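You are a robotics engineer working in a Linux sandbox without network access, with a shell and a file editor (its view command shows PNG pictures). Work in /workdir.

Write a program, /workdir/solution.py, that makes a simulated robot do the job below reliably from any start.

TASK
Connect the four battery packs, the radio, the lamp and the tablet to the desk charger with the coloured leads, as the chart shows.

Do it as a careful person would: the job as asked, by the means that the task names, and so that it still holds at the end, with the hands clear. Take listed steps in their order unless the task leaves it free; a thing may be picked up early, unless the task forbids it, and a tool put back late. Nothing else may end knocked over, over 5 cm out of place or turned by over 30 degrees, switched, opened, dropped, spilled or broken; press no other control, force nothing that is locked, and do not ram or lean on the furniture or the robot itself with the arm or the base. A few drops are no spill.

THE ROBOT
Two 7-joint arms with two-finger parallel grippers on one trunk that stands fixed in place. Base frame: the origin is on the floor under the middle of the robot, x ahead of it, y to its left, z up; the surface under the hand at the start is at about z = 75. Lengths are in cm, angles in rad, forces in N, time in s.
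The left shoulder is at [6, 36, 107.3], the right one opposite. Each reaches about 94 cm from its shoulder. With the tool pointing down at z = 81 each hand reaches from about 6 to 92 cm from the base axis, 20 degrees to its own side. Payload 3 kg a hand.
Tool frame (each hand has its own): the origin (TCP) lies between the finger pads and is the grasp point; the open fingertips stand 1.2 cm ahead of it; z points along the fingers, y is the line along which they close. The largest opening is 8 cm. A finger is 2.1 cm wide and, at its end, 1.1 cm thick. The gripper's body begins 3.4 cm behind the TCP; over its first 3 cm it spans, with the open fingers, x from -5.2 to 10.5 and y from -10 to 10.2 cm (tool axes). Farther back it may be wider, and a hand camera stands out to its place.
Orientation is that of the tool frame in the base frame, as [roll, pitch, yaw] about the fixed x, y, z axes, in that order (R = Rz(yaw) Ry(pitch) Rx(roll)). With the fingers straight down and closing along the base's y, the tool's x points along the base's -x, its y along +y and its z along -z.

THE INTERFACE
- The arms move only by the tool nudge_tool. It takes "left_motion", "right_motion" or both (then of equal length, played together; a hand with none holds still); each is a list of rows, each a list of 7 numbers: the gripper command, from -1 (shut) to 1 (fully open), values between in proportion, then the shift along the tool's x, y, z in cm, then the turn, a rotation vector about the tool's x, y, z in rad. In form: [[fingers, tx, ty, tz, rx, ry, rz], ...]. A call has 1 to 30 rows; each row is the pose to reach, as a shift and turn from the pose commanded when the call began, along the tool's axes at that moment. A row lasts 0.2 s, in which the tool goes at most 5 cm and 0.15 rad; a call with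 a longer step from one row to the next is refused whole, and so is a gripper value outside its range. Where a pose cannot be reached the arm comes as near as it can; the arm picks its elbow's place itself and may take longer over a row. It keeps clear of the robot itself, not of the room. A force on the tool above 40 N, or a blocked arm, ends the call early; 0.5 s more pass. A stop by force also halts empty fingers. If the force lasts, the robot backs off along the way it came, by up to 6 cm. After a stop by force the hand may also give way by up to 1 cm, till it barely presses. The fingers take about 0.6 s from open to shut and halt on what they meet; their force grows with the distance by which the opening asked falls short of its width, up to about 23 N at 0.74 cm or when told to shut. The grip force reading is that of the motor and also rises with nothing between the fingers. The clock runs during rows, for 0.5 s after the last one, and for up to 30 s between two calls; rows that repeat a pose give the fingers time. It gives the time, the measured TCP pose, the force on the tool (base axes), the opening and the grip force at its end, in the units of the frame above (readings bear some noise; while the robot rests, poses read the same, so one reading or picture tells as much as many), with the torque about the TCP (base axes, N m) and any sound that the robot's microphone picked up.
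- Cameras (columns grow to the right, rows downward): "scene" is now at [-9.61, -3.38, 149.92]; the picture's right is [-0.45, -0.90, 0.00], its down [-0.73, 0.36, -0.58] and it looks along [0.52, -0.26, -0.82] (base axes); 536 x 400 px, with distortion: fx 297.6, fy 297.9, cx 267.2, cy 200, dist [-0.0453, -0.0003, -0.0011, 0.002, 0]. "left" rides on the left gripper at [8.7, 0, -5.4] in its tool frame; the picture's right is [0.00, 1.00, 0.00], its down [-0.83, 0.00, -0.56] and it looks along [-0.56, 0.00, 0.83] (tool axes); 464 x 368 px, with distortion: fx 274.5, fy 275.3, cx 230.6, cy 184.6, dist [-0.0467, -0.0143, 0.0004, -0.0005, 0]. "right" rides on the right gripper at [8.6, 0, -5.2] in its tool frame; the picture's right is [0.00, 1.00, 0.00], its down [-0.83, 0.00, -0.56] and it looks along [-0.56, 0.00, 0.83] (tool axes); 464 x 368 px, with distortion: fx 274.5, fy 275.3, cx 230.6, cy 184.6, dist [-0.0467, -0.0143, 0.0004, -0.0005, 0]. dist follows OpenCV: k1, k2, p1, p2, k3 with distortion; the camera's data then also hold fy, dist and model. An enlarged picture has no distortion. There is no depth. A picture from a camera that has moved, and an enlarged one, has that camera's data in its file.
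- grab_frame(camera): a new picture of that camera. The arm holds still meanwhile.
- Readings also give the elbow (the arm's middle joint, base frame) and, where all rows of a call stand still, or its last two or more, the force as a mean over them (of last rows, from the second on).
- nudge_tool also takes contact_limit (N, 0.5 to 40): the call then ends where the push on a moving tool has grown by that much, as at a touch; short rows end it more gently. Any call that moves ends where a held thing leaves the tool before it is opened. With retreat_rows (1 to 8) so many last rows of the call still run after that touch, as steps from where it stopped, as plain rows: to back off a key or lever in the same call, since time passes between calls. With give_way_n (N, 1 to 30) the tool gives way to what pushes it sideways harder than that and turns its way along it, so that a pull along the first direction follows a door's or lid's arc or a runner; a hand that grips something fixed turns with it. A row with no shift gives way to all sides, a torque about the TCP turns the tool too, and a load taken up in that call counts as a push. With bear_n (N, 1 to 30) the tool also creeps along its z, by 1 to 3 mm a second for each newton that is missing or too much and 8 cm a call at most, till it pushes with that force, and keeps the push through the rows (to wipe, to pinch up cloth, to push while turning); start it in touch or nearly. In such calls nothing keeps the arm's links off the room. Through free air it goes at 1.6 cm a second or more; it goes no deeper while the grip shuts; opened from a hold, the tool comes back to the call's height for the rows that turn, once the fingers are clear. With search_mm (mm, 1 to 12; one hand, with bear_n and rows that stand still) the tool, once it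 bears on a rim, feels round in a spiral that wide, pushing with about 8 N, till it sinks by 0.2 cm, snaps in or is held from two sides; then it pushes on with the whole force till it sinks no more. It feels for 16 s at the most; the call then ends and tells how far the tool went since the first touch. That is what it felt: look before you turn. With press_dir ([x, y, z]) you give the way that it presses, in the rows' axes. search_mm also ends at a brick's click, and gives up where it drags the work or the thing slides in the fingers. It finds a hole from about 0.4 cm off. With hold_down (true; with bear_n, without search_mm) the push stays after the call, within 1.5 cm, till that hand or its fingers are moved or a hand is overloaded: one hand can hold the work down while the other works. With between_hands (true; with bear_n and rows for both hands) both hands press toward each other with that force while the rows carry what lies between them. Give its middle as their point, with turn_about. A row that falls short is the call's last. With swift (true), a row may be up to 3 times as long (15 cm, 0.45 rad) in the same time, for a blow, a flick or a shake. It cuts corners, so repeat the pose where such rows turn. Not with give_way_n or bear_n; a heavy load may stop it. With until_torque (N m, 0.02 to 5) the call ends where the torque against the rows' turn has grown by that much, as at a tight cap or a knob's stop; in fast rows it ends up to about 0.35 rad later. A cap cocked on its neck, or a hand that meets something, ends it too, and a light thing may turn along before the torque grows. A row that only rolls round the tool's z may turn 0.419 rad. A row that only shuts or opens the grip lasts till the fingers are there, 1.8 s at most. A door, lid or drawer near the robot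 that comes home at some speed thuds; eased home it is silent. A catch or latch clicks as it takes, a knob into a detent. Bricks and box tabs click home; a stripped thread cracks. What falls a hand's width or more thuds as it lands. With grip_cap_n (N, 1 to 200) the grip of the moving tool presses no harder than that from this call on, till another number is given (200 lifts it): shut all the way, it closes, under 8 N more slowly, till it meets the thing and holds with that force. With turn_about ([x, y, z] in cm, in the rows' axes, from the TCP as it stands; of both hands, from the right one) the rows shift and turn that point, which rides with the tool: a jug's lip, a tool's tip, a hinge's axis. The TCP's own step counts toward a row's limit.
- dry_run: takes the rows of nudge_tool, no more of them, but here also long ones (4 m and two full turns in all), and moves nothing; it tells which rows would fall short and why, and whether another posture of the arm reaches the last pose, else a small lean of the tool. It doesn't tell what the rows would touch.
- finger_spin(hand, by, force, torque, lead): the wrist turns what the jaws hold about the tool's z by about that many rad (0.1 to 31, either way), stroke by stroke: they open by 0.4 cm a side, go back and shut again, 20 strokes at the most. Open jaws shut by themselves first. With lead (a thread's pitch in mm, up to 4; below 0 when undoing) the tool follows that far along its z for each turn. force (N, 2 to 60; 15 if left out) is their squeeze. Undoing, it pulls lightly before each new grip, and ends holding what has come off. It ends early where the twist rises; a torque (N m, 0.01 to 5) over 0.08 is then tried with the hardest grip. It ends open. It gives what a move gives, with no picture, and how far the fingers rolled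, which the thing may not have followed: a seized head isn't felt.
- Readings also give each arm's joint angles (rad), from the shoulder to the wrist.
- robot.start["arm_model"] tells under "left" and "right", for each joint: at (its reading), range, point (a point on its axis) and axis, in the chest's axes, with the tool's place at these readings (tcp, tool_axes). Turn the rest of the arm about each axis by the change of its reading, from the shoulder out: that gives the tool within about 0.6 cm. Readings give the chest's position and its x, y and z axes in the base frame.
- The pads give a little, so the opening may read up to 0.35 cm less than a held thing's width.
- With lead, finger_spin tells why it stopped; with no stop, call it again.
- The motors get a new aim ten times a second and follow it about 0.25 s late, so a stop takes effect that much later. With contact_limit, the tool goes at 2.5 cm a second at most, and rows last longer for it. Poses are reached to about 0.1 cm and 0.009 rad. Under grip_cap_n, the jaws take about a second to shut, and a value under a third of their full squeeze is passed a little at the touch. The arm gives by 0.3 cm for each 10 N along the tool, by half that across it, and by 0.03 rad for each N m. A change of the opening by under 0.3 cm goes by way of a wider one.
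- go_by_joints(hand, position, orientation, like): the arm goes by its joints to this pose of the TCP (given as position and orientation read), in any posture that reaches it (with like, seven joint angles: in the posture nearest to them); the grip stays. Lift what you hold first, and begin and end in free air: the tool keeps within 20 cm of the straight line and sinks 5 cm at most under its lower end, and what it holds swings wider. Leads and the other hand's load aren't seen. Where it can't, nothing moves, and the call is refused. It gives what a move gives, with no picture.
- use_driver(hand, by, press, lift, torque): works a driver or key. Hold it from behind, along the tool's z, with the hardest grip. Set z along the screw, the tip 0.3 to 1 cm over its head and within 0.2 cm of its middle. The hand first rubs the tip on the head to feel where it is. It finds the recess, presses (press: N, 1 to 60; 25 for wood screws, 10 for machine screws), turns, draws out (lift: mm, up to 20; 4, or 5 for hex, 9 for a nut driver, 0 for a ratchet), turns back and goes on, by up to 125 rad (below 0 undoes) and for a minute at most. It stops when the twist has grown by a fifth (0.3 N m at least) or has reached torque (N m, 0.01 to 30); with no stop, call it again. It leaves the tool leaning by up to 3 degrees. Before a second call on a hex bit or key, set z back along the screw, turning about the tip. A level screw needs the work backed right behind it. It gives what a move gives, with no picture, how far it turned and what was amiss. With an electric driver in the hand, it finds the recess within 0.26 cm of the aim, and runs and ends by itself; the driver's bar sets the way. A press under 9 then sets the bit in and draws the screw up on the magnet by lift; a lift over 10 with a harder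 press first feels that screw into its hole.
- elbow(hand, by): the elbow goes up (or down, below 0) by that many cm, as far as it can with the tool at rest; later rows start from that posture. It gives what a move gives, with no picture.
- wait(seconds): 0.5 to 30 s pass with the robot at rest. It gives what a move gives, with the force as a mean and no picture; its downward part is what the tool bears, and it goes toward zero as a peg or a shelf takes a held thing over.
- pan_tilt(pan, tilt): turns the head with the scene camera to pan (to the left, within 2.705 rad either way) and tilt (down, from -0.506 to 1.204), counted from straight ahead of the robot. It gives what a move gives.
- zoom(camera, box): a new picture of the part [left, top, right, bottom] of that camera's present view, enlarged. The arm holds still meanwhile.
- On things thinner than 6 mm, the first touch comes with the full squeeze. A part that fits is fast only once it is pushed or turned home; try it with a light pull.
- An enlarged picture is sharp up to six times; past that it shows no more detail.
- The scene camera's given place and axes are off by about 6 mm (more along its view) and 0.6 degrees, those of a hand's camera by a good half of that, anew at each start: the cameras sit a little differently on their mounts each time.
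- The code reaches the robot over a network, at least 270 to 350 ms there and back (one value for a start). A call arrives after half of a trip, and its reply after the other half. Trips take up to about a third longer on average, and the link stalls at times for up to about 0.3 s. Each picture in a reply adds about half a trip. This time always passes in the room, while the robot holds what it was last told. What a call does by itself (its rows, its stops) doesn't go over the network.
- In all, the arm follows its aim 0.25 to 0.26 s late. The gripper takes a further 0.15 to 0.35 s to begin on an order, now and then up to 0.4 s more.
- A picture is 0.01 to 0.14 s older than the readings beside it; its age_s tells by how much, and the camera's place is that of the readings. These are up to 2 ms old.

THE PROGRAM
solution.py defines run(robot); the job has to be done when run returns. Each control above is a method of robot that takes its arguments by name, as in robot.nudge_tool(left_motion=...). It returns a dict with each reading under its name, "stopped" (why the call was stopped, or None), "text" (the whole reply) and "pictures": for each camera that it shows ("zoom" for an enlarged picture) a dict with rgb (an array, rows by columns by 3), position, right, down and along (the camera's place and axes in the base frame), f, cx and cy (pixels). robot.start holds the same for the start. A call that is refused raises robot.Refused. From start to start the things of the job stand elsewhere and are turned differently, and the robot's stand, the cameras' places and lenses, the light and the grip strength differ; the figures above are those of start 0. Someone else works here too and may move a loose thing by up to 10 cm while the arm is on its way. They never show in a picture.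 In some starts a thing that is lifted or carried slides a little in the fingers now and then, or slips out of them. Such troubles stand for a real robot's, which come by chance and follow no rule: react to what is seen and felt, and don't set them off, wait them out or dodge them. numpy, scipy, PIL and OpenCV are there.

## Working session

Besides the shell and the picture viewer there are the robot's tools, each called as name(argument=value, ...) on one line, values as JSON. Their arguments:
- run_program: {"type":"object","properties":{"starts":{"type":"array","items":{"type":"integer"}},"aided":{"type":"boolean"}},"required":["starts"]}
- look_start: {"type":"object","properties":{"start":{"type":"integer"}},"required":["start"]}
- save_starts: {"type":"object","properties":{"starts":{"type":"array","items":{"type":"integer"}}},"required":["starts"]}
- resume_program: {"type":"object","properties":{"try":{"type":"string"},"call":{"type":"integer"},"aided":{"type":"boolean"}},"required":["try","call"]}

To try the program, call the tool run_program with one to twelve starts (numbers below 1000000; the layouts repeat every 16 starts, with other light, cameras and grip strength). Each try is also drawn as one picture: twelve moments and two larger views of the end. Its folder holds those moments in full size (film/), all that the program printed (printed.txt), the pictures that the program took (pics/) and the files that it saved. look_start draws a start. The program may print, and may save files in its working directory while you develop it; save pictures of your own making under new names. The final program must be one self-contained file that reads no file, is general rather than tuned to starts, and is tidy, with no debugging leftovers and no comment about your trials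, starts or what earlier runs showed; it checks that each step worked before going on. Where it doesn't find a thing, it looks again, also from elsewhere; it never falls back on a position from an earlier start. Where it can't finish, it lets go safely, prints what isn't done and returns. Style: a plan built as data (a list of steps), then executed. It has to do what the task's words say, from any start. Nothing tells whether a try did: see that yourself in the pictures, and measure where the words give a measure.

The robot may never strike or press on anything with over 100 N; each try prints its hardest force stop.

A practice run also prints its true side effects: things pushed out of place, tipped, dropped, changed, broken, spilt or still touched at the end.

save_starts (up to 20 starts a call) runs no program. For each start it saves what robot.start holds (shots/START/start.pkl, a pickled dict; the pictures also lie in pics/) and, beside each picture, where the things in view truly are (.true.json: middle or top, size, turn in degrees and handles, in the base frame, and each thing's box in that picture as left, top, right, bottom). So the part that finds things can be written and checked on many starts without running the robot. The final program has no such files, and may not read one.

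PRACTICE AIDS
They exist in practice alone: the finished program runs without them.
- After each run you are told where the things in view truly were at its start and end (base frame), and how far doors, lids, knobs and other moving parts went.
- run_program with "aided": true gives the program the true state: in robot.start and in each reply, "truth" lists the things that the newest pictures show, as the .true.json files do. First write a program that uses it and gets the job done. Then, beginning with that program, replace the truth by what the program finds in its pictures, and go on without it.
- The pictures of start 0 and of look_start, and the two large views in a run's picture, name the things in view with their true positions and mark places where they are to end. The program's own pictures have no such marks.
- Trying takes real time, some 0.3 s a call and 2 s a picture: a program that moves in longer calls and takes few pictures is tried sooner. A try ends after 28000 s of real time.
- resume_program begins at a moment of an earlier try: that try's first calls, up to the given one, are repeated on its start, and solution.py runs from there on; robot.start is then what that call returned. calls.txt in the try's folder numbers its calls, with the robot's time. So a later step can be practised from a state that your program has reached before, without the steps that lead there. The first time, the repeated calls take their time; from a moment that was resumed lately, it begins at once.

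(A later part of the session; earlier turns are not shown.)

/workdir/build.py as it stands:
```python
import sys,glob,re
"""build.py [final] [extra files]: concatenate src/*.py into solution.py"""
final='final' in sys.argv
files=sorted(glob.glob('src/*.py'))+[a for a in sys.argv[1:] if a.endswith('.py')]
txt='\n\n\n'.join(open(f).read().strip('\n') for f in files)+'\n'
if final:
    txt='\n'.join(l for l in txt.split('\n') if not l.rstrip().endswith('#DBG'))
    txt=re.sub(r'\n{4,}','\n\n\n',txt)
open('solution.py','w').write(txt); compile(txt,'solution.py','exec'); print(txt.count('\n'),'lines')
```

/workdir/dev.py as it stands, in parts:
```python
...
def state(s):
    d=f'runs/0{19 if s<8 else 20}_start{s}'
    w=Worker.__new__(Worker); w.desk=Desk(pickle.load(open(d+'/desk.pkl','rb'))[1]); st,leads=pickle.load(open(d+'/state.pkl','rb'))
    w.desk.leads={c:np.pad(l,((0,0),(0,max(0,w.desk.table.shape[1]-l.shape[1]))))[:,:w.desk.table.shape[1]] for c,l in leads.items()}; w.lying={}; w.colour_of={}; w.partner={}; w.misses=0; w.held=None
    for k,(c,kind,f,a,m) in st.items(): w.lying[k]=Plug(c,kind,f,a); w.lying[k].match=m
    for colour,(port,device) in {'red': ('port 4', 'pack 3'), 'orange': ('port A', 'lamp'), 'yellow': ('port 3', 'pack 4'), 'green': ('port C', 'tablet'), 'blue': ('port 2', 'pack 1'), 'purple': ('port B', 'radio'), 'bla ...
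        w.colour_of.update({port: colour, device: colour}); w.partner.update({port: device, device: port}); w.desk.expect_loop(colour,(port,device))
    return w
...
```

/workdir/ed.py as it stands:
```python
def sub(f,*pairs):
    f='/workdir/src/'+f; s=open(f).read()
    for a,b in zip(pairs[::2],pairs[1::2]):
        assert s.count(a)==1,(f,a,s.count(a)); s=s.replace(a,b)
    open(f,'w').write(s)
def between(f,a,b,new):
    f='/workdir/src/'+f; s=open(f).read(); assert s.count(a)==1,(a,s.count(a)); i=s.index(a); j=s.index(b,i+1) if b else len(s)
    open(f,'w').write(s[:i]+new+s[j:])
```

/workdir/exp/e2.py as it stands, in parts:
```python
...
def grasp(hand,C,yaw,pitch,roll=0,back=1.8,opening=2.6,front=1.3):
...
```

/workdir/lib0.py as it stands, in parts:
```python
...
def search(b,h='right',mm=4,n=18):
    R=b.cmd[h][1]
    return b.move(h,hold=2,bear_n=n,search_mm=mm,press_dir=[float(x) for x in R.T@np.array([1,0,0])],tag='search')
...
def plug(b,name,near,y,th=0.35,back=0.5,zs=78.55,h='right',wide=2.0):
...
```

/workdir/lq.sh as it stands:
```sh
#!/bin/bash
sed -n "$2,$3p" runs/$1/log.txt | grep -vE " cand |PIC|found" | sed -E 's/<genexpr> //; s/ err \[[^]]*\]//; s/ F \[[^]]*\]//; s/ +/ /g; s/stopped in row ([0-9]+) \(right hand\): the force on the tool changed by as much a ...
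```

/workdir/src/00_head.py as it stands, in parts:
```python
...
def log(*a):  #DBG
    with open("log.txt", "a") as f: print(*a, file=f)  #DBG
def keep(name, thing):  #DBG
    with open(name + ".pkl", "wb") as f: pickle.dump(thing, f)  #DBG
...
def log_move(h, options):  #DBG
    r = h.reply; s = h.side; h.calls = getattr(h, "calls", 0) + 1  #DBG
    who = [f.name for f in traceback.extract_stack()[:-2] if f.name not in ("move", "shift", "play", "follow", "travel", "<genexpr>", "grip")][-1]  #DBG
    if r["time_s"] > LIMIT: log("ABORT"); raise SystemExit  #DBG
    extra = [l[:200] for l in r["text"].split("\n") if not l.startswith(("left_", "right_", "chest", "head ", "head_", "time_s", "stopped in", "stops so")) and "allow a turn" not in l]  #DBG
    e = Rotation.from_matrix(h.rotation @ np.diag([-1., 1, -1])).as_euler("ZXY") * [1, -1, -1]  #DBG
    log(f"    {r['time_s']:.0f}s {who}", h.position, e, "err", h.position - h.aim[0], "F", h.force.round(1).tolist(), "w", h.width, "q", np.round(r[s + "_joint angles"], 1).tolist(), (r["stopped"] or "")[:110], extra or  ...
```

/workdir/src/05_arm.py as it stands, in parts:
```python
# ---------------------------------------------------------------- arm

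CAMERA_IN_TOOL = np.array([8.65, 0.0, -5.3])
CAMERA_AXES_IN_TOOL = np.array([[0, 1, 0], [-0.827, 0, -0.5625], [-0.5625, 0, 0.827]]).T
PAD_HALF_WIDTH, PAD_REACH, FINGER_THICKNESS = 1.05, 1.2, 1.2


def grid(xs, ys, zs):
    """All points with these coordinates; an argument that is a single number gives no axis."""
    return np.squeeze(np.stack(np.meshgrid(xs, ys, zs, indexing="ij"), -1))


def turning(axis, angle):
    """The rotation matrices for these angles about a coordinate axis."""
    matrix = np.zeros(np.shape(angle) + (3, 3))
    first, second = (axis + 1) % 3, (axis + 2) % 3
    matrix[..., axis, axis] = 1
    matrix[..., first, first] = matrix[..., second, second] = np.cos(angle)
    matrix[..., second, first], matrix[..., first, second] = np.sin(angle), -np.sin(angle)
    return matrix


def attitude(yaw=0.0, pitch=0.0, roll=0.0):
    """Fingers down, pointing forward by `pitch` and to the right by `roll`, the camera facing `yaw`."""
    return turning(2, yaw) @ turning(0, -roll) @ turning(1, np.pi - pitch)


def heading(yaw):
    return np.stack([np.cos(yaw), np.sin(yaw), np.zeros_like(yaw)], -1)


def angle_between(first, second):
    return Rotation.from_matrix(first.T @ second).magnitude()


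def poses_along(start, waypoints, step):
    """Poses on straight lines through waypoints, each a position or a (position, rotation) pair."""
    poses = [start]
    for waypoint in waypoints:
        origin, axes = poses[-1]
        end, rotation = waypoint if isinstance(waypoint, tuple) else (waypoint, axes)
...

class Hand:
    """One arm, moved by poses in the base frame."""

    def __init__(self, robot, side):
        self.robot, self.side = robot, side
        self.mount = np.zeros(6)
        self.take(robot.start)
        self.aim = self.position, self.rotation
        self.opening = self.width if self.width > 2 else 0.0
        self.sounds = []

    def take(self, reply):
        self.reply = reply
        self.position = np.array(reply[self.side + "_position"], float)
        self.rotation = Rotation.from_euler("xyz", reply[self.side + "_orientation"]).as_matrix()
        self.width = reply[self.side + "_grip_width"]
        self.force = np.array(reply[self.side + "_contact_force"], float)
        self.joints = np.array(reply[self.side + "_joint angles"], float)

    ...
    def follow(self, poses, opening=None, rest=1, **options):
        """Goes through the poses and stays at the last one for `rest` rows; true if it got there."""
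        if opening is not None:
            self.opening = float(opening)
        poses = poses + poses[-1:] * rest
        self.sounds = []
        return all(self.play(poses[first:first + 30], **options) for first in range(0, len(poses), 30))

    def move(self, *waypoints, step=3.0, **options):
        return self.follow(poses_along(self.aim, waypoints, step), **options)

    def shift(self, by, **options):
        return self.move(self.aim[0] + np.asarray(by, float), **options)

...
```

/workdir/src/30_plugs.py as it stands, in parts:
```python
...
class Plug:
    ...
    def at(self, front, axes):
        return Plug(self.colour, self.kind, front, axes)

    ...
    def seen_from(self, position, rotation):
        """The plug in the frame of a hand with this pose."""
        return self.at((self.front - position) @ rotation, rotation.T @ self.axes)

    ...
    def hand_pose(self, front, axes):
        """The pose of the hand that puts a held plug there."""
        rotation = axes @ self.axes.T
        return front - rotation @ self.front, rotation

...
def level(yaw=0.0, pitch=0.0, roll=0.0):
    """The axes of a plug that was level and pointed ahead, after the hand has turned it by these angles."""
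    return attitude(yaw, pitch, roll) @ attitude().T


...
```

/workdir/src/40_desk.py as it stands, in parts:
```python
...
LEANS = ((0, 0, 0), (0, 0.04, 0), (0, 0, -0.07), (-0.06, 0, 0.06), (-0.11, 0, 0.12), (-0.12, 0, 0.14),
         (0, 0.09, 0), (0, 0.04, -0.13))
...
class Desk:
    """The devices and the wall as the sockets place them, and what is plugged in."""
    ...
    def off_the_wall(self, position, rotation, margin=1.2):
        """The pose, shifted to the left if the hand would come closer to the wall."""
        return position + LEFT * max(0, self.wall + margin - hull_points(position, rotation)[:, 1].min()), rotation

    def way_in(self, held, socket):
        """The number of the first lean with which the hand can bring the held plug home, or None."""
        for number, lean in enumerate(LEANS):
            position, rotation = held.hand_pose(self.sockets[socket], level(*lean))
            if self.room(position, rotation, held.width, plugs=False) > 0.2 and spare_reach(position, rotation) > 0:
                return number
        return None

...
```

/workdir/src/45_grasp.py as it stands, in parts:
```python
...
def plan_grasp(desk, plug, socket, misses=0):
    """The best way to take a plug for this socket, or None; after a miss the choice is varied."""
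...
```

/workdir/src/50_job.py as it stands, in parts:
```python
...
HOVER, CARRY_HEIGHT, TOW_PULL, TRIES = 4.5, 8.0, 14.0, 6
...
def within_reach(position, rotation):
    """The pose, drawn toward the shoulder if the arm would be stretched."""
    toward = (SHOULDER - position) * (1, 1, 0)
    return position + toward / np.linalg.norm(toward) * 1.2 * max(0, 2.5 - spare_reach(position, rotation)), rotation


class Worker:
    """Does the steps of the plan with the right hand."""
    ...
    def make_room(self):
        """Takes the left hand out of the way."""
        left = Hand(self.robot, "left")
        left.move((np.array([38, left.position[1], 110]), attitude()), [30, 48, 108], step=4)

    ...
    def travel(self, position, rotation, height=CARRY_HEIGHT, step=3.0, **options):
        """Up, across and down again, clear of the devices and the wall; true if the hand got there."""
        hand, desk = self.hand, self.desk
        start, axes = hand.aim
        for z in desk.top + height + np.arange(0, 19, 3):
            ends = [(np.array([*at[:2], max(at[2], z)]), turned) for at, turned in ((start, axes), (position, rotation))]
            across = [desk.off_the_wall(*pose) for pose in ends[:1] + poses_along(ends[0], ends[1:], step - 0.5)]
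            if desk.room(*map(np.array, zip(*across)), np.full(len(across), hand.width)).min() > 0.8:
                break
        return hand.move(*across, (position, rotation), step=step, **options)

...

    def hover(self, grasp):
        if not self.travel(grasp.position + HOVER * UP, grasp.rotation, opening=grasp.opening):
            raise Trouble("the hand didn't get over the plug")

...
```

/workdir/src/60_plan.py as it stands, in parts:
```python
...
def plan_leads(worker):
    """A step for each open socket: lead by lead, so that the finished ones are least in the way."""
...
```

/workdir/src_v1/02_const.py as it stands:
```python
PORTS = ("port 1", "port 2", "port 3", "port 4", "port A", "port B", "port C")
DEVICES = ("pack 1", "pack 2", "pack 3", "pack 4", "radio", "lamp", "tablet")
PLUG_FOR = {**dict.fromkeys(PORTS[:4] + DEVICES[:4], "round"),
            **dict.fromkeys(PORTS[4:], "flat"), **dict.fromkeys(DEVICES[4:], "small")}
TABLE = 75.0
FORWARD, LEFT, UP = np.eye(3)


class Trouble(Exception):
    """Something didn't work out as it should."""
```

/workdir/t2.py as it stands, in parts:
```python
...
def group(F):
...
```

```bash
cd /workdir && grep -ho "row [0-9]*: [^)]*" runs/021_start*/log.txt | sed -E 's/row [0-9]+: //' | cut -c1-110 | sort | uniq -c | sort -rn | head; cat > t13.py <<'E'
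from dev import *
M=pickle.load(open('shots/0/start.pkl','rb'))['arm_model']['right']
def joints(q):
    R=np.eye(3); t=np.array([0,0,107.28]); P=[]
    for a,p,d in zip(M['axis'],M['point'],q-np.array(M['at'])):
        a=np.array(a);p=np.array(p); P.append(R@p+t)
        Q=Rotation.from_rotvec(a*d).as_matrix(); t=t+R@(p-Q@p); R=R@Q
    return np.array(P)
for s in (1,2,3,5,7,10,13,14):
    d=f'runs/021_start{s}'; wall=Desk(pickle.load(open(d+'/desk.pkl','rb'))[1]).wall
    rows=[]
    for l in open(d+'/log.txt'):
        m=re.search(r' q (\[[^]]*\])',l)
        if m and int(l.split()[0][:-1])>6:
            q=np.array(eval(m.group(1))); P=joints(q); rows.append((P[3,1]-wall,P[4,1]-wall,'outside' in l or 'leant' in l,q,int(l.split()[0][:-1])))
    free=[r for r in rows if not r[2]]; hit=[r for r in rows if r[2]]
    print(s,round(wall,1),'free min elbow',np.percentile([r[0] for r in free],[0,2,10,50]).round(1),'wrist',round(min(r[1] for r in free),1),'hit',[(round(r[0]),round(r[1]),r[3][4]) for r in hit][:7])
    print('    q5 range',min(r[3][4] for r in rows),max(r[3][4] for r in rows),'q6 min',min(r[3][5] for r in rows),'q3',min(r[3][2] for r in rows),max(r[3][2] for r in rows),'q4',max(r[3][3] for r in rows))
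E
python t13.py | sed 's/np.float64//g'; ./lq.sh 021_start13 432 452 200 | grep -v grasp; ./lq.sh 021_start10 815 822 200
```

```text
     30 joint 1 at its end (1 is at the shoulder
     16 joint 6, 7 at its end (1 is at the shoulder
      4 joint 6 at its end (1 is at the shoulder
      4 joint 5, 6 at its end (1 is at the shoulder
      1 the arm would meet the robot's body; short by 0.7 cm and 0.017 rad
      1 the arm would meet the robot's body; short by 0.5 cm and 0.0 rad
      1 the arm would meet the robot's body; short by 0.4 cm and 0.087 rad
      1 the arm would meet the robot's body; short by 0.4 cm and 0.0 rad
      1 the arm can't take that pose from this posture; short by 1.0 cm and 0.07 rad
1 -69.5 free min elbow [10.9 24.1 37.1 49. ] wrist 13.9 hit [(24, 9, (-2.6)), (9, 15, (-2.4)), (9, 15, (-2.4)), (9, 15, (-2.4)), (9, 15, (-2.4)), (22, 15, (-1.9)), (9, 17, (-2.3))]
    q5 range -2.6 2.6 q6 min -0.6 q3 -0.4 2.9 q4 2.9
2 -64.6 free min elbow [17.6 19.9 23.  37.3] wrist 12.4 hit []
    q5 range -1.0 0.3 q6 min -0.6 q3 -1.1 0.7 q4 2.7
3 -54.5 free min elbow [ 9.5  9.9 19.2 36.4] wrist 10.7 hit [(12, 16, (-0.5)), (19, 19, (-0.0)), (12, 8, (-1.8)), (12, 12, (-0.2)), (12, 8, (-1.8)), (11, 9, (-1.3)), (11, 14, (-0.3))]
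    q5 range -1.8 2.6 q6 min -0.6 q3 -2.7 0.7 q4 2.8
5 -74.6 free min elbow [24.2 25.4 31.2 44.6] wrist 13.9 hit []
    q5 range -2.1 2.8 q6 min -0.6 q3 -1.6 1.2 q4 3.0
7 -54.5 free min elbow [12.6 16.3 25.2 38.6] wrist 11.6 hit [(12, 17, (0.2)), (13, 17, (0.1)), (12, 20, (0.4)), (12, 20, (0.4)), (12, 20, (0.5))]
    q5 range -1.3 2.5 q6 min -0.5 q3 -2.4 0.8 q4 2.9
10 -54.6 free min elbow [15.2 20.9 27.1 37.2] wrist 12.8 hit [(12, 19, (0.8))]
    q5 range -1.3 2.8 q6 min -0.6 q3 -2.0 0.8 q4 2.8
13 -59.5 free min elbow [14.  15.5 18.6 31.2] wrist 9.0 hit [(13, 14, (-0.2)), (13, 18, (-0.1))]
    q5 range -1.0 0.2 q6 min -0.4 q3 -0.8 0.6 q4 2.5
14 -59.6 free min elbow [16.6 23.8 28.9 39.6] wrist 13.3 hit []
    q5 range -1.8 2.8 q6 min -0.5 q3 -2.2 1.0 q4 2.8
 504s hover [64.47 -40.84 83.57] [0.34 -0.02 0.48] w 2.49 q [-0.7,0.5,0.5,2.3,-0.2,-0.1,-0.4] STOP 11 the arm was blocked (forearm on something outside); the commanded pose is now ['the right forearm 
TROUBLE the hand didn't get over the plug
STEP deliver lamp orange misses 1
 508s look_down [66.8 -41.94 91.9] [-0. -0. -0.25] w 7.97 q [-0.4,0.5,0.3,1.7,-0.2,1.2,0.0] ['hardest press of base,trunk or arm so far: 38 N']
 515s hover [64.7 -40.74 84.32] [0.36 0.01 0.52] w 3.36 q [-0.7,0.5,0.6,2.3,-0.1,-0.1,-0.5] STOP 11 the arm was blocked; the commanded pose is now the measured one ['the right forearm leant on somethi
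TROUBLE the hand didn't get over the plug
 518s look_down [60.21 -44.05 97.79] [0. -0. -0.25] w 8.0 q [-0.5,0.3,0.4,2.0,-0.1,1.2,-0.1] ['hardest press of base,trunk or arm so far: 102 N']
 grasp purple flat [54.83 -45.42 75.49] ypr [0.15 0.01 0.] m0.95 ([-0.3,0.48,0.08,1.85,0.0,2.0,0.6],1.86)
 1091s hover [53.17 -44.25 83.15] [-0.15 0.09 0.48] w 4.31 q [-0.6,0.4,0.6,2.6,0.8,-0.4,-0.8] STOP 11 the arm was blocked (forearm on something outside); the commanded pose is now ['the right forearm 
TROUBLE the hand didn't get over the plug
STEP deliver port B purple misses 1
```

```bash
cd /workdir && cat > xp3.py <<'E'
def run(robot):
    w = Worker(robot); h = w.hand; w.make_room(); data = []
    def go(p, *a, step=3.0, **o):
        q0 = h.joints.copy(); start = h.aim; poses = poses_along(h.aim, [(np.array(p, float), attitude(*a))], step)
        ok = h.follow(poses, **o); data.append(("move", q0, start, poses, h.joints.copy(), ok, h.reply["right_elbow"], h.position, h.rotation))
    def other(name, **k):
        q0 = h.joints.copy(); t = h.reply["time_s"]
        try:
            r = getattr(robot, name)(hand="right", **k); h.take(r); h.aim = h.position, h.rotation
            log(name, k, q0, "->", h.joints, h.position, r["right_elbow"], round(r["time_s"] - t, 1), [l for l in r["text"].split("\n") if not l.startswith(("left_", "right_", "chest", "head"))])
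        except robot.Refused as e:
            log(name, k, "REFUSED", e)
    def same(dq):
        other("go_by_joints", position=h.reply["right_position"], orientation=h.reply["right_orientation"], like=[float(v) for v in h.joints + dq])
    Z = 100
    go((50, -20, Z), 0, -0.25); go((50, 10, Z), 0, -0.25); go((50, 10, Z), 0.3, 0.45); go((50, 10, Z), 0, -0.1); go((45, -40, Z), 0, -0.1)
    go((45, -40, Z), 0.3, 0.5); go((45, -40, Z), 0, -0.1); go((62, -40, Z), 0, -0.1); go((62, -40, Z), -0.5, 0.5); go((62, -40, Z), 0, -0.1)
    for _ in range(3): go((62, -40, Z), 0, -0.1, rest=20)
    same(np.array([0.5, 0, -0.5, 0, 0, 0, 0]))
    for _ in range(2): go((62, -40, Z), 0, -0.1, rest=20)
    other("elbow", by=-2); other("elbow", by=-2)
    for _ in range(2): go((62, -40, Z), 0, -0.1, rest=20)
    go((62, -40, Z), 0.3, 0.5); go((62, -40, Z), 0, -0.1); go((45, -40, Z), 0, -0.1); go((45, -40, 90), 0, 0.5); go((45, -40, Z), 0, -0.1)
    go((50, 0, Z), 0, -0.1); go((45, -40, Z), 0, -0.1); go((50, 0, Z), 0, -0.1, step=1.0, contact_limit=5); go((45, -40, Z), 0, -0.1, step=1.0, contact_limit=5)
    other("elbow", by=3); other("elbow", by=30)
    go((50, 0, Z), 0, -0.1); go((45, -40, Z), 0, -0.1)
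    other("elbow", by=-3)
    rows = [[1, 0, 0, k, 0, 0.05 * k, 0] for k in range(1, 6)]
    log(robot.dry_run(right_motion=rows)["text"])
    other("go_by_joints", position=[55, -10, 100], orientation=h.reply["right_orientation"], like=[0.5, 0.3, 0, 2, 0, 0.8, 0.5])
    log(h.reply["text"])
    keep("ik", (robot.start["arm_model"], data))
E
python build.py xp3.py
```

```text
1519 lines
```

run_program(starts=[5])

```text
start 5: the program ran to its end; ended at 144 s after 39 calls; force stops 0; side effects: none; picture: runs/022_start5/film.png
truly, at the start (base frame, cm): yellow charging lead middle [33.9, -7.7, 75.2]; yellow barrel plug middle [46.2, -8.1, 75.6], turned -106.0 degrees; yellow barrel plug middle [45.0, -13.0, 75.6], turned -99.0 degrees; black charging lead middle [47.1, -8.5, 75.2]; black barrel plug middle [58.5, -3.6, 75.5], turned -78.0 degrees; black barrel plug middle [59.4, -8.3, 75.5], turned -78.0 degrees; red charging lead middle [45.7, -16.5, 75.2]; red barrel plug middle [57.7, -13.8, 75.5], turned -89.0 degrees; red barrel plug middle [57.8, -18.6, 75.5], turned -89.0 degrees; blue charging lead middle [40.7, -25.0, 75.2]; blue barrel plug middle [52.4, -28.8, 75.5], turned -120.0 degrees; blue barrel plug middle [50.0, -33.0, 75.5], turned -120.0 degrees; green charging lead middle [41.6, -48.5, 75.2]; green flat plug middle [52.2, -42.2, 75.4], turned -70.0 degrees; green small plug middle [53.7, -46.7, 75.4], turned -70.0 degrees; orange charging lead middle [46.1, -56.1, 75.2]
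truly, at the end (base frame, cm): yellow charging lead middle [33.9, -7.7, 75.2]; yellow barrel plug middle [46.2, -8.1, 75.6], turned -106.0 degrees; yellow barrel plug middle [45.0, -13.0, 75.6], turned -99.0 degrees; black charging lead middle [47.1, -8.5, 75.2]; black barrel plug middle [58.5, -3.6, 75.5], turned -78.0 degrees; black barrel plug middle [59.4, -8.3, 75.5], turned -78.0 degrees; red charging lead middle [45.7, -16.5, 75.2]; red barrel plug middle [57.7, -13.8, 75.5], turned -89.0 degrees; red barrel plug middle [57.8, -18.6, 75.5], turned -89.0 degrees; blue charging lead middle [40.7, -25.0, 75.2]; blue barrel plug middle [52.4, -28.8, 75.5], turned -120.0 degrees; blue barrel plug middle [50.0, -33.0, 75.5], turned -120.0 degrees; green charging lead middle [41.6, -48.5, 75.2]; green flat plug middle [52.2, -42.2, 75.4], turned -70.0 degrees; green small plug middle [53.7, -46.7, 75.4], turned -70.0 degrees; orange charging lead middle [46.1, -56.1, 75.2]
```

```bash
cd /workdir && grep -vE "^    [0-9]+s " runs/022_start5/log.txt | cut -c1-420 | head -22; cat > t14.py <<'E'
from dev import *
am,data=pickle.load(open('runs/022_start5/ik.pkl','rb')); M=am['right']
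def fk(q):
    R=np.eye(3); t=np.array([0,0,107.28]); J=[]
    for a,p,d in zip(M['axis'],M['point'],q-np.array(M['at'])):
        a=np.array(a);p=np.array(p); J.append((R@a,R@p+t))
        Q=Rotation.from_rotvec(a*d).as_matrix(); t=t+R@(p-Q@p); R=R@Q
    P=R@np.array(M['tcp'])+t
    return P,R@np.array(M['tool_axes']).T,np.array([np.r_[np.cross(a,P-p),a] for a,p in J]).T,J[3][1]
def sim(q,poses,W=np.ones(7)):
    q=q.copy()
    for p,R in poses:
        for _ in range(4):
            P,Q,J,_=fk(q); e=np.r_[p-P,Rotation.from_matrix(R@Q.T).as_rotvec()]
            q=q+W*(J*W).T@np.linalg.solve((J*W)@(J*W).T+1e-4*np.eye(6),e)
    return q
if __name__=='__main__':
  for _,q0,start,poses,q1,ok,el,pos,rot in data:
    q=sim(q0,poses); print(poses[-1][0].round(0),q1.round(2),'pred-true',(q-q1).round(2),np.round(el,1),(fk(q)[3]-el).round(1),np.linalg.norm(fk(q1)[0]-pos).round(2),'' if ok else 'X')
E
python t14.py
```

```text
go_by_joints {'position': [61.85, -39.93, 99.98], 'orientation': [-3.14, -0.101, -3.14], 'like': [0.29600000000000004, 0.166, -0.359, 2.028, -0.037, 1.051, -0.047]} [-0.2   0.17  0.14  2.03 -0.04  1.05 -0.05] -> [ 0.19  0.17 -0.27  2.03  0.04  1.05 -0.1 ] [ 61.81 -39.94  99.96] [19.09, -35.6, 136.99] 1.9 ['time_s: 49.4']
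elbow {'by': -2} [ 0.19  0.17 -0.27  2.02  0.04  1.05 -0.1 ] -> [ 1.03  0.4  -1.18  2.01  0.4   1.11 -0.34] [ 62.   -39.91 100.13] [20.58, -27.03, 135.02] 2.1 ['time_s: 61.6']
elbow {'by': -2} [ 1.03  0.4  -1.18  2.01  0.4   1.11 -0.34] -> [ 1.11  0.52 -1.31  2.    0.53  1.16 -0.43] [ 61.96 -39.95 100.11] [20.64, -23.66, 133.44] 1.3 ['time_s: 62.9']
elbow {'by': 3} [ 2.03  0.57 -2.15  2.57  0.51  1.08 -0.51] -> [ 2.4   0.39 -2.51  2.58  0.25  0.99 -0.31] [ 45.05 -40.1   99.92] [5.01, -28.33, 138.74] 1.6 ['time_s: 130.0']
elbow {'by': 30} [ 2.4   0.39 -2.51  2.58  0.25  0.99 -0.31] -> [ 2.62  0.35 -2.72  2.59  0.15  0.98 -0.23] [ 45.06 -40.13  99.92] [4.32, -31.42, 139.58] 1.4 ['time_s: 131.4', 'right hand out of reach, approached as far as the arm can: row 1']
elbow {'by': -3} [ 1.11 -0.78 -1.14  2.53 -0.73  1.23  0.48] -> [ 1.18 -0.89 -1.19  2.52 -0.82  1.31  0.55] [ 45.19 -40.1  100.1 ] [4.54, -59.89, 129.5] 1.2 ['time_s: 140.3']
every row is in reach
go_by_joints {'position': [55, -10, 100], 'orientation': [3.14, -0.099, -3.138], 'like': [0.5, 0.3, 0, 2, 0, 0.8, 0.5]} [ 1.18 -0.89 -1.19  2.52 -0.82  1.31  0.55] -> [ 0.48  0.14 -0.01  2.06  0.05  1.02  0.44] [ 54.96  -9.97 100.02] [17.31, -30.41, 137.04] 3.4 ['time_s: 143.7']
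time_s: 143.7
left_position: [30.26, 47.97, 107.9]
left_orientation: [-3.142, 0.0, -3.142]
left_contact_force: [-0.1, 0.5, 0.5]
left_ft_torque: [-0.02, 0.0, -0.02]
left_grip_width: 7.99
left_grasp_force: 0.0
left_joint angles: [0.159, -1.084, -0.515, 2.803, -0.459, 1.384, -0.007]
left_elbow: [-17.53, 44.0, 128.49]
right_position: [54.96, -9.97, 100.02]
right_orientation: [3.14, -0.096, -3.138]
right_contact_force: [1.3, -0.1, -0.3]
right_ft_torque: [-0.05, -0.03, 0.0]
right_grip_width: 8.0Traceback (most recent call last):
  File "/workdir/t14.py", line 19, in <module>
    q=sim(q0,poses); print(poses[-1][0].round(0),q1.round(2),'pred-true',(q-q1).round(2),np.round(el,1),(fk(q)[3]-el).round(1),np.linalg.norm(fk(q1)[0]-pos).round(2),'' if ok else 'X')
  File "/workdir/t14.py", line 15, in sim
    q=q+W*(J*W).T@np.linalg.solve((J*W)@(J*W).T+1e-4*np.eye(6),e)
        ~^~~~~~~~
ValueError: operands could not be broadcast together with shapes (7,) (7,6) 
```

```bash
cd /workdir && sed -i 's/q=q+W\*(J\*W).T@np.linalg.solve((J\*W)@(J\*W).T+1e-4\*np.eye(6),e)/q=q+W*((J*W).T@np.linalg.solve((J*W)@(J*W).T+1e-4*np.eye(6),e))/' t14.py && python t14.py
```

```text
[ 50. -20. 100.] [-0.11 -0.03  0.44  2.25  0.1   1.16  0.27] pred-true [-0.03  0.01  0.03 -0.   -0.   -0.01  0.  ] [ 12.9 -33.6 139. ] [ 0.2  0.3 -0. ] 0.07 
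[ 50.  10. 100.] [ 0.27  0.5   0.6   1.63 -0.09  1.26  0.86] pred-true [ 0.01  0.   -0.01 -0.01  0.   -0.   -0.  ] [ 25.  -25.6 131.7] [ 0.3 -0.2 -0.1] 0.1 
[ 50.  10. 100.] [ 0.36  0.23  0.48  2.1  -0.67  0.52  1.03] pred-true [-0.01  0.01  0.   -0.   -0.01  0.    0.  ] [ 18.2 -27.4 136.4] [ 0.  -0.  -0.1] 0.12 
[ 50.  10. 100.] [ 0.3   0.42  0.56  1.74 -0.16  1.11  0.9 ] pred-true [-0.  0.  0. -0. -0.  0.  0.] [ 23.2 -26.1 133.3] [ 0.1  0.  -0.1] 0.04 
[ 45. -40. 100.] [-0.23 -0.33  0.13  2.6   0.04  0.96 -0.13] pred-true [-0.01  0.    0.   -0.01 -0.    0.01  0.  ] [  3.7 -34.3 139.8] [ 0.2 -0.  -0. ] 0.09 
[ 45. -40. 100.] [ 0.07 -0.54 -0.19  2.96  0.36  0.27 -0.74] pred-true [-0.    0.    0.01 -0.    0.01  0.   -0.01] [ -3.2 -38.2 138.6] [ 0.   0.1 -0.1] 0.08 
[ 45. -40. 100.] [-0.24 -0.33  0.14  2.6   0.04  0.97 -0.14] pred-true [-0.02  0.    0.02 -0.    0.    0.   -0.  ] [  3.6 -34.4 139.7] [0.4 0.3 0.1] 0.05 
[ 62. -40. 100.] [-0.22  0.17  0.16  2.02 -0.04  1.05 -0.04] pred-true [-0.01 -0.    0.01  0.   -0.01  0.    0.  ] [ 19.4 -37.6 136.9] [-0.1 -0.1  0.1] 0.11 
[ 62. -40. 100.] [-0.2   0.    0.11  2.4  -0.63  0.33  0.97] pred-true [-0.    0.    0.    0.   -0.01 -0.    0.01] [ 14.3 -36.6 139. ] [ 0.  -0.2 -0.1] 0.03 
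[ 62. -40. 100.] [-0.2   0.17  0.14  2.03 -0.04  1.05 -0.05] pred-true [-0.  0.  0. -0.  0. -0.  0.] [ 19.6 -37.6 136.8] [-0.2 -0.   0.2] 0.05 
[ 62. -40. 100.] [-0.2   0.17  0.14  2.03 -0.04  1.05 -0.05] pred-true [-0.  0. -0. -0.  0.  0.  0.] [ 19.4 -37.5 137.2] [-0.1 -0.1 -0.1] 0.04 
[ 62. -40. 100.] [-0.2   0.17  0.14  2.03 -0.04  1.05 -0.05] pred-true [-0.  0. -0. -0.  0.  0.  0.] [ 19.4 -37.5 137.2] [-0.1 -0.1 -0.1] 0.04 
[ 62. -40. 100.] [-0.2   0.17  0.14  2.03 -0.04  1.05 -0.05] pred-true [-0.  0. -0. -0.  0.  0.  0.] [ 19.4 -37.5 137.2] [-0.1 -0.1 -0.1] 0.04 
[ 62. -40. 100.] [ 0.19  0.17 -0.27  2.02  0.04  1.05 -0.1 ] pred-true [-0.  0.  0.  0.  0. -0. -0.] [ 19.1 -35.6 137. ] [ 0.4 -0.1  0. ] 0.06 
[ 62. -40. 100.] [ 0.19  0.17 -0.27  2.02  0.04  1.05 -0.1 ] pred-true [-0.  0. -0.  0.  0. -0. -0.] [ 19.1 -35.6 137. ] [ 0.4 -0.1  0. ] 0.06 
[ 62. -40. 100.] [ 1.11  0.52 -1.3   2.    0.52  1.16 -0.44] pred-true [-0.  0. -0. -0.  0.  0.  0.] [ 20.6 -23.7 133.4] [ 0.3 -0.2  0.2] 0.12 
[ 62. -40. 100.] [ 1.11  0.52 -1.31  2.    0.52  1.16 -0.44] pred-true [-0.  0.  0. -0.  0.  0.  0.] [ 20.6 -23.7 133.4] [ 0.3 -0.2  0.2] 0.04 
[ 62. -40. 100.] [ 1.37  0.05 -1.41  2.4   0.71  0.32 -0.97] pred-true [ 0.06 -0.   -0.06  0.   -0.02 -0.    0.02] [ 14.4 -34.9 138.8] [-0. -0.  0.] 0.06 
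[ 62. -40. 100.] [ 1.09  0.52 -1.29  2.    0.52  1.16 -0.44] pred-true [-0.01 -0.04  0.03  0.01 -0.04 -0.02  0.03] [ 20.8 -24.2 133.6] [-0.1 -0.9  0.7] 0.08 
[ 45. -40. 100.] [ 1.95  0.65 -2.09  2.56  0.58  1.13 -0.59] pred-true [ 0.04 -0.04 -0.03  0.   -0.03 -0.02  0.04] [  6.7 -18.7 135. ] [-0.2 -1.1  0.6] 0.05 
[ 45. -40.  90.] [ 2.15  0.18 -2.    2.75  1.9   0.08 -1.7 ] pred-true [ 0.09 -0.04 -0.1  -0.02  0.08 -0.04 -0.09] [ 11.1 -30.1 138.6] [ 0.4 -1.3  0.5] 0.06 
[ 45. -40. 100.] [ 2.02  0.58 -2.14  2.56  0.52  1.09 -0.52] pred-true [ 0.18 -0.11 -0.16  0.01 -0.14 -0.06  0.12] [  6.7 -20.5 136.2] [-1.3 -4.3  1.7] 0.07 
[ 50.   0. 100.] [ 1.88  0.65 -1.4   1.98  0.73  1.24  0.18] pred-true [-0.    0.    0.   -0.01  0.    0.01  0.01] [  7.3 -14.1 131.6] [ 0.3  0.1 -0.2] 0.07 
[ 45. -40. 100.] [ 2.03  0.58 -2.16  2.57  0.51  1.09 -0.52] pred-true [ 0.02 -0.02 -0.01 -0.   -0.02 -0.01  0.02] [  6.2 -20.9 136.2] [-0.1 -0.6  0.3] 0.07 
[ 50.   0. 100.] [ 1.88  0.65 -1.39  1.97  0.73  1.25  0.18] pred-true [-0.  0.  0. -0.  0.  0.  0.] [  7.4 -14.5 131.5] [ 0.2  0.3 -0.1] 0.06 
[ 45. -40. 100.] [ 2.03  0.57 -2.15  2.57  0.51  1.08 -0.51] pred-true [ 0.01 -0.   -0.01  0.   -0.01 -0.    0.01] [  6.3 -21.1 136.4] [-0.2 -0.2  0.1] 0.07 
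[ 50.   0. 100.] [ 2.72 -0.43 -1.96  2.   -0.37  1.08  0.94] pred-true [ 0.25  0.15 -0.29  0.01  0.2  -0.04 -0.13] [ 23.6 -35.3 134.8] [-3.1  3.3  1.5] 0.14 
[ 45. -40. 100.] [ 1.11 -0.78 -1.14  2.53 -0.73  1.23  0.48] pred-true [-0.03  0.04  0.02  0.01  0.04 -0.03 -0.02] [  4.  -56.9 132.2] [-0.3  1.   0.8] 0.08 
```

```bash
cd /workdir && python - <<'E'
s=open('src/05_arm.py').read()
i=s.index('class Hand:')
head,hand=s[:i].rstrip()+'\n',s[i:]
open('src/04_poses.py','w').write(head.replace('# ---------------------------------------------------------------- arm','# ---------------------------------------------------------------- poses'))
open('src/06_hand.py','w').write('# ---------------------------------------------------------------- hand\n\n'+hand)
open('src/05_arm.py','w').write('''# ---------------------------------------------------------------- arm

# how far each joint should stay from its ends, and the arm from the wall
JOINT_MARGINS, WALL_MARGIN = np.array([0.6, 0.5, 0.6, 0.2, 0.45, 0.25, 0.45]), 6.0
SWING_STEP, SWING_STEPS = 0.15, 24


class Arm:
    """Foresees the arm's postures, many at once; like the robot, it moves the joints as little as it can."""

    def __init__(self, start, side):
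        model, chest = start["arm_model"][side], np.array(start["chest axes"], float)
        self.zero, self.ends = np.array(model["at"], float), np.array(model["range"], float)
        self.points = np.array([*model["point"], model["tcp"]], float) @ chest + start["chest position"]
        self.axes, self.tool = np.array(model["axis"], float) @ chest, (np.array(model["tool_axes"], float) @ chest).T
        self.wall = -np.inf

    def frames(self, postures):
        """The joints' points and axes, and the tool's position and rotation."""
        point, rotation = np.tile(self.points[0], (len(postures), 1)), np.tile(np.eye(3), (len(postures), 1, 1))
        points, axes = [], []
        for link, axis, angle in zip(np.diff(self.points, axis=0), self.axes, (postures - self.zero).T[..., None, None]):
            points.append(point)
            axes.append(rotation @ axis)
            cross = np.cross(np.eye(3), axis)
            rotation = rotation @ (np.eye(3) + np.sin(angle) * cross + (1 - np.cos(angle)) * cross @ cross)
            point = point + rotation @ link
        return np.stack(points, 1), np.stack(axes, 1), point, rotation @ self.tool

    def toward(self, postures, position, rotation, drift=0.0):
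        """One step of the joints toward a pose; `drift` is followed as far as it leaves the tool at rest."""
        points, axes, tool, tool_axes = self.frames(postures)
        rates = np.concatenate([np.cross(axes, tool[:, None] - points) / 30, axes], -1)
        error = np.c_[(position - tool) / 30, np.cross(tool_axes, rotation, axis=-2).sum(-1) / 2]
        error -= ((drift + np.zeros_like(postures))[:, None] @ rates)[:, 0]
        step = rates @ np.linalg.solve(rates.transpose(0, 2, 1) @ rates + 1e-5 * np.eye(6), error[..., None])
        return postures + drift + np.clip(step[..., 0], -0.5, 0.5)

    def track(self, postures, poses):
        """The postures along the poses."""
        way = []
        for pose in poses:
            postures = self.toward(self.toward(postures, *pose), *pose)
            way.append(postures)
        return np.array(way)

    def slack(self, postures):
        """1 or more for a posture well clear of the wall and the joints' ends, 0 where it meets one."""
        flat = postures.reshape(-1, 7)
        points, axes = (part[..., 1] for part in self.frames(flat)[:2])
        elbow = points[:, 3] - 6 * np.abs(axes[:, 3]) - 7
        wrist = points[:, 5] + np.minimum(7 * axes[:, 5], -axes[:, 5]) - 5.5
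        joints = (np.minimum(flat - self.ends[:, 0], self.ends[:, 1] - flat) / JOINT_MARGINS).min(1)
        return np.minimum(joints, np.minimum(elbow - self.wall, 2 * (wrist - self.wall)) / WALL_MARGIN).reshape(postures.shape[:-1])

    def swings(self, posture):
        """The postures with the same pose of the tool, in a row with this one in its middle."""
        points, axes, tool, tool_axes = self.frames(posture[None])
        free = np.linalg.svd(np.c_[np.cross(axes[0], tool - points[0]), axes[0]])[0][:, -1]
        rows, drift = [np.array([posture, posture])], np.array([-free, free])
        for _ in range(SWING_STEPS):
            drift = SWING_STEP * drift / np.linalg.norm(drift, axis=1, keepdims=True)
            rows.append(self.toward(self.toward(rows[-1], tool, tool_axes, drift), tool, tool_axes))
            drift = rows[-1] - rows[-2]
        rows = np.array(rows)
        return np.r_[rows[:0:-1, 0], rows[:, 1]]

    def best_swing(self, posture, poses):
        """The postures by which to swing the elbow before going through the poses, and the least slack on the way."""
        slack = self.slack(self.track(posture[None], poses)).min()
        if slack > 1:
            return [], slack
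        row = self.swings(posture)
        there = self.slack(row)
        there = np.where(there >= min(0.5, there[SWING_STEPS] - 0.05), np.inf, there - 0.5)
        there = np.r_[np.minimum.accumulate(there[SWING_STEPS::-1])[:0:-1], np.minimum.accumulate(there[SWING_STEPS:])]
        slack = np.minimum(there, ndimage.minimum_filter(self.slack(self.track(row, poses)).min(0), 3))
        steps = np.arange(len(row)) - SWING_STEPS
        best = np.argmax(np.minimum(slack, 1.3) - 0.012 * np.abs(steps) + 0.1 * (steps == 0))
        count = int(np.ceil(abs(steps[best]) / 4))
        return row[np.linspace(SWING_STEPS, best, count + 1)[1:].round().astype(int)], slack[best]
''')
E
cat > t15.py <<'E'
from dev import *
arm=Arm(pickle.load(open('shots/0/start.pkl','rb')),'right')
for s in (1,2,3,5,7,10,13,14):
    d=f'runs/021_start{s}'; wall=Desk(pickle.load(open(d+'/desk.pkl','rb'))[1]).wall
    Q=[];H=[];B=[]
    for l in open(d+'/log.txt'):
        m=re.search(r' q (\[[^]]*\])',l)
        if m and int(l.split()[0][:-1])>6: Q.append(eval(m.group(1))); H.append('outside' in l or 'leant' in l); B.append("robot's body" in l)
    Q=np.array(Q);H=np.array(H);B=np.array(B); P,A=arm.frames(Q)[:2]; p,a=P[...,1],A[...,1]
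    e=p[:,3]-6*np.abs(a[:,3])-7-wall; w=p[:,5]+np.minimum(7*a[:,5],-a[:,5])-5.5-wall
    rad=np.minimum(*[np.linalg.norm((P[:,5]+k*A[:,5]-P[:,0])[:,:2],axis=1) for k in (-1,7)])
    print(s,'free e',np.percentile(e[~H],[0,2,10]).round(1),'w',np.percentile(w[~H],[0,2]).round(1),'hit',np.c_[e,w][H][:6].round(0).tolist(),'rad',np.percentile(rad[~B],[0,2,10]).round(0),rad[B].round(0))
E
python t15.py
```

```text
1 free e [ 0.6 12.2 24.9] w [6.6 8. ] hit [[13.0, 2.0], [-0.0, 9.0], [-0.0, 9.0], [-0.0, 9.0], [-0.0, 9.0], [11.0, 9.0]] rad [19. 20. 26.] [19. 20. 22.]
2 free e [ 5.   7.2 10.3] w [6.  8.1] hit [] rad [25. 31. 37.] []
3 free e [-0.8  1.9 11.7] w [4.3 8. ] hit [[-1.0, 9.0], [6.0, 12.0], [-1.0, 3.0], [-1.0, 6.0], [-1.0, 3.0], [-2.0, 3.0]] rad [25. 28. 35.] []
5 free e [12.  13.2 18.5] w [5.1 9.8] hit [] rad [17. 26. 31.] [17.]
7 free e [-0.2  3.8 13. ] w [5.1 8.3] hit [[-1.0, 11.0], [0.0, 10.0], [-0.0, 13.0], [-0.0, 13.0], [-0.0, 14.0]] rad [23. 25. 31.] []
10 free e [ 2.9  8.6 14.8] w [6.4 9.1] hit [[-1.0, 13.0]] rad [25. 27. 30.] []
13 free e [1.2 2.7 5.8] w [2.6 6.2] hit [[0.0, 8.0], [1.0, 12.0]] rad [32. 35. 46.] []
14 free e [ 4.3 10.9 16.3] w [ 7.  10.3] hit [] rad [26. 27. 31.] []
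```

```bash
cd /workdir && python - <<'E'
from ed import *
between('05_arm.py','    def slack(self','    def swings(','''    def slack(self, postures):
        """1 or more for a posture well clear of the wall, the trunk and the joints' ends, 0 where it meets one."""
        flat = postures.reshape(-1, 7)
        points, axes = self.frames(flat)[:2]
        wrist = points[:, 5] + np.multiply.outer((-1, 7), axes[:, 5])
        return np.min([(points[:, 3, 1] - 6 * np.abs(axes[:, 3, 1]) - 7 - self.wall) / 6,
                       (wrist[..., 1].min(0) - 7 - self.wall) / 3,
                       (np.linalg.norm((wrist - points[:, 0])[..., :2], axis=-1).min(0) - 21) / 5,
                       (np.minimum(flat - self.ends[:, 0], self.ends[:, 1] - flat) / JOINT_MARGINS).min(1)],
                      0).reshape(postures.shape[:-1])

''')
sub('05_arm.py','''# how far each joint should stay from its ends, and the arm from the wall
JOINT_MARGINS, WALL_MARGIN = np.array([0.6, 0.5, 0.6, 0.2, 0.45, 0.25, 0.45]), 6.0''','''JOINT_MARGINS = np.array([0.6, 0.5, 0.6, 0.2, 0.45, 0.25, 0.45])''')
sub('06_hand.py','''        self.robot, self.side = robot, side
''','''        self.robot, self.side, self.arm = robot, side, Arm(robot.start, side)
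''','''    def shift(self, by''','''    def reach(self, clear, *waypoints, step=3.0, then=(), **options):
        """Moves to `clear` and on through the waypoints; at `clear` it swings the elbow if they, or `then`, call for it."""
        first = poses_along(self.aim, [clear], step)
        poses = poses_along(first[-1], waypoints, step)
        ahead = poses_along(poses[-1], then, 3.0)
        last = (poses + ahead)[-1]
        ahead += poses_along(last, [(last[0] + (-2, 3, 8), attitude(0, -0.1))], 3.0)
        swing, slack = self.arm.best_swing(self.arm.track(self.joints[None], first)[-1, 0], poses + ahead)
        if len(swing) or slack < 1: log("    swing", len(swing), round(float(slack), 2), poses[-1][0])  #DBG
        if slack < 0.2:
            raise Awkward("the arm can't get there clear of the wall and of itself")
        if len(swing):
            if not self.follow(first, **options):
                return False
            for posture in swing:
                self.take(self.robot.go_by_joints(hand=self.side, position=self.aim[0].tolist(), like=posture.tolist(),
                                                  orientation=Rotation.from_matrix(self.aim[1]).as_euler("xyz").tolist()))
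                log_move(self, options)  #DBG
            first = []
        return self.follow(first + poses, **options)

    def shift(self, by''')
sub('02_const.py','''as it should."""
''','''as it should."""


class Awkward(Trouble):
    """The arm has no safe way to a pose."""
''')
sub('50_job.py','''        return hand.move(*across, (position, rotation), step=step, **options)''','''        return hand.reach(*across, (position, rotation), step=step, **options)''')
E
cat > t16.py <<'E'
# kinematic dry test of the whole job with a fake robot
from dev import *
import dev
START=pickle.load(open('shots/0/start.pkl','rb'))
class Fake:
    def __init__(s): s.start=START; s.arm=Arm(START,'right'); s.q=np.array(START['right_joint angles'])[None]; s.aim=[a[0] for a in s.arm.frames(s.q)[2:]]; s.low=9; s.swings=0; s.w=8; s.dev=0
    def reply(s):
        p,R=[a[0] for a in s.arm.frames(s.q)[2:]]
        return {'right_position':p,'right_orientation':Rotation.from_matrix(R).as_euler('xyz'),'right_grip_width':s.w,'right_contact_force':np.zeros(3),'right_joint angles':s.q[0],'stopped':None,'text':'','time_s':0}
    def nudge_tool(s,right_motion,**o):
        p,R=s.aim; poses=[(p+R@np.array(r[1:4]),R@Rotation.from_rotvec(r[4:]).as_matrix()) for r in right_motion]; s.w=4*(right_motion[-1][0]+1)
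        way=s.arm.track(s.q,poses); s.q=way[-1]; s.aim=poses[-1]; s.low=min(s.low,s.arm.slack(way).min()); return s.reply()
    def go_by_joints(s,hand,position,orientation,like):
        s.dev=max(s.dev,np.linalg.norm(s.arm.frames((s.q+like)/2)[2]-position)); s.q=np.array([like]); s.swings+=1; return s.reply()
out=[]
dev.log=lambda *a: out.append(' '.join(map(str,a))); dev.log_move=lambda *a:None
def down(w,place,height):
    desk, rotation = w.desk, attitude(0, -0.25)
    eye = np.array([min(place[0] - 0.2 * height, desk.face - 12), place[1], desk.top + height])
    w.travel(*desk.off_the_wall(*within_reach(eye - rotation @ CAMERA_IN_TOOL, rotation)), opening=8)
def job(w,k,plug):
    d,h=w.desk,w.hand
    down(w,plug.middle,24); g=plan_grasp(d,plug,k)
    if g is None: return 'nograsp'
    w.hover(g); h.move(g.position); held=plug.seen_from(h.position,h.rotation)
    along = held.axes[:, 0] * (1, 0, 1) / np.hypot(*held.axes[::2, 0]); held=held.at(held.point(-1.4) * (1, 0, 1) + 1.4 * along, np.c_[along, LEFT, np.cross(along, LEFT)])
    h.shift((-max(0, plug.point(plug.tip)[0] - (d.face - 4)),0,1.8))
    w.travel(*d.off_the_wall(np.array([d.face - 13, d.sockets[k][1], d.top + CARRY_HEIGHT]),attitude(0,-0.1)))
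    n=d.way_in(held,k)
    if n is None: return 'nowayin'
    axes = level(*LEANS[n]); ready = held.hand_pose(d.sockets[k] - held.tip * axes[:, 0] - 0.9 * FORWARD, axes)
    h.reach(h.aim,d.off_the_wall(ready[0] + (-3, 0, 1), ready[1]), then=[ready,ready[0]+2*FORWARD]); h.move(ready,ready[0]+1.8*FORWARD); h.shift(-2.2*h.aim[1][:,2])
if __name__=='__main__':
  for s in eval(sys.argv[1]):
    w=state(s); f=Fake(); w.robot=f; w.hand=Hand(f,'right'); w.hand.take(f.reply()); w.hand.aim=f.aim; w.hand.arm.wall=f.arm.wall=w.desk.wall; t=time.time(); res=[]
    w.hand.move(((50,-15,105),attitude()))
    for st in plan_leads(w)[:-1]:
        f.low=9; n=f.swings; out.clear()
        try: r=job(w,st.socket,w.lying[st.socket])
        except Trouble as e: r='AWK '+traceback.extract_tb(e.__traceback__)[2].name+' '+out[-1]+str(f.q.round(1))
        if r or f.low<0.8: res.append(f'{st.socket}: {r or ""} {f.low:.2f}')
    print(s,'swings',f.swings,'dev',round(f.dev,2),round(time.time()-t),res)
E
python - <<'E'
from ed import *
sub('50_job.py','self.travel(grasp.position + HOVER * UP, grasp.rotation, opening=grasp.opening)','self.travel(grasp.position + HOVER * UP, grasp.rotation, opening=grasp.opening, then=[grasp.position, *then])','def hover(self, grasp):','def hover(self, grasp, then=()):')
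E
(python t16.py "range(0,8)" > /tmp/a.txt 2>&1 & python t16.py "range(8,16)" > /tmp/b.txt 2>&1; wait); cat /tmp/a.txt /tmp/b.txt | cut -c1-600
```

```text
0 swings 13 dev 0.68 15 []
1 swings 17 dev 1.01 21 ['port 1: nograsp 1.54']
2 swings 4 dev 0.89 17 ['radio: nograsp 1.67', 'tablet: nowayin 1.80']
3 swings 12 dev 1.13 14 []
4 swings 5 dev 0.53 10 []
5 swings 6 dev 0.76 13 ['radio: nograsp 2.20']
6 swings 10 dev 0.75 13 []
7 swings 7 dev 0.89 12 ['pack 1: AWK travel     swing 5 -4.61 [48.517 18.702 83.026][[ 1.3  0.7 -0.5  2.3  1.8 -0.1 -0.7]] 1.70', 'lamp: AWK down     swing 3 -2.61 [ 56.587 -33.593  91.751][[ 1.3  0.7 -0.5  2.3  1.8 -0.1 -0.7]] 9.00', 'port A: AWK down     swing 3 -2.64 [ 56.587 -28.958  91.751][[ 1.3  0.7 -0.5  2.3  1.8 -0.1 -0.7]] 9.00', 'radio: AWK down     swing 2 -1.73 [ 45.635 -43.18   91.751][[ 1.3  0.7 -0.5  2.3  1.8 -0.1 -0.7]] 9.00', 'port B: AWK down     swing 0 -1.9 [ 45.655 -40.012  91.751][[ 1.3  0.7 -0.5  2.3  1.8 -0.1 -0.7]] 9.00']
8 swings 16 dev 0.97 17 []
9 swings 8 dev 0.9 18 []
10 swings 9 dev 0.79 15 ['radio: nograsp 2.28']
11 swings 7 dev 0.92 13 ['radio: nograsp 2.25']
12 swings 25 dev 0.83 14 []
13 swings 8 dev 0.55 13 ['pack 3: nowayin 1.04', 'pack 1: AWK reach     swing 1 0.09 [69.816 13.771 80.724][[ 0.7  1.  -0.   1.1  0.1  1.1  0.7]] 1.38', 'radio: nograsp 1.70']
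14 swings 20 dev 0.83 14 ['lamp:  0.63']
15 swings 8 dev 0.88 12 []
```

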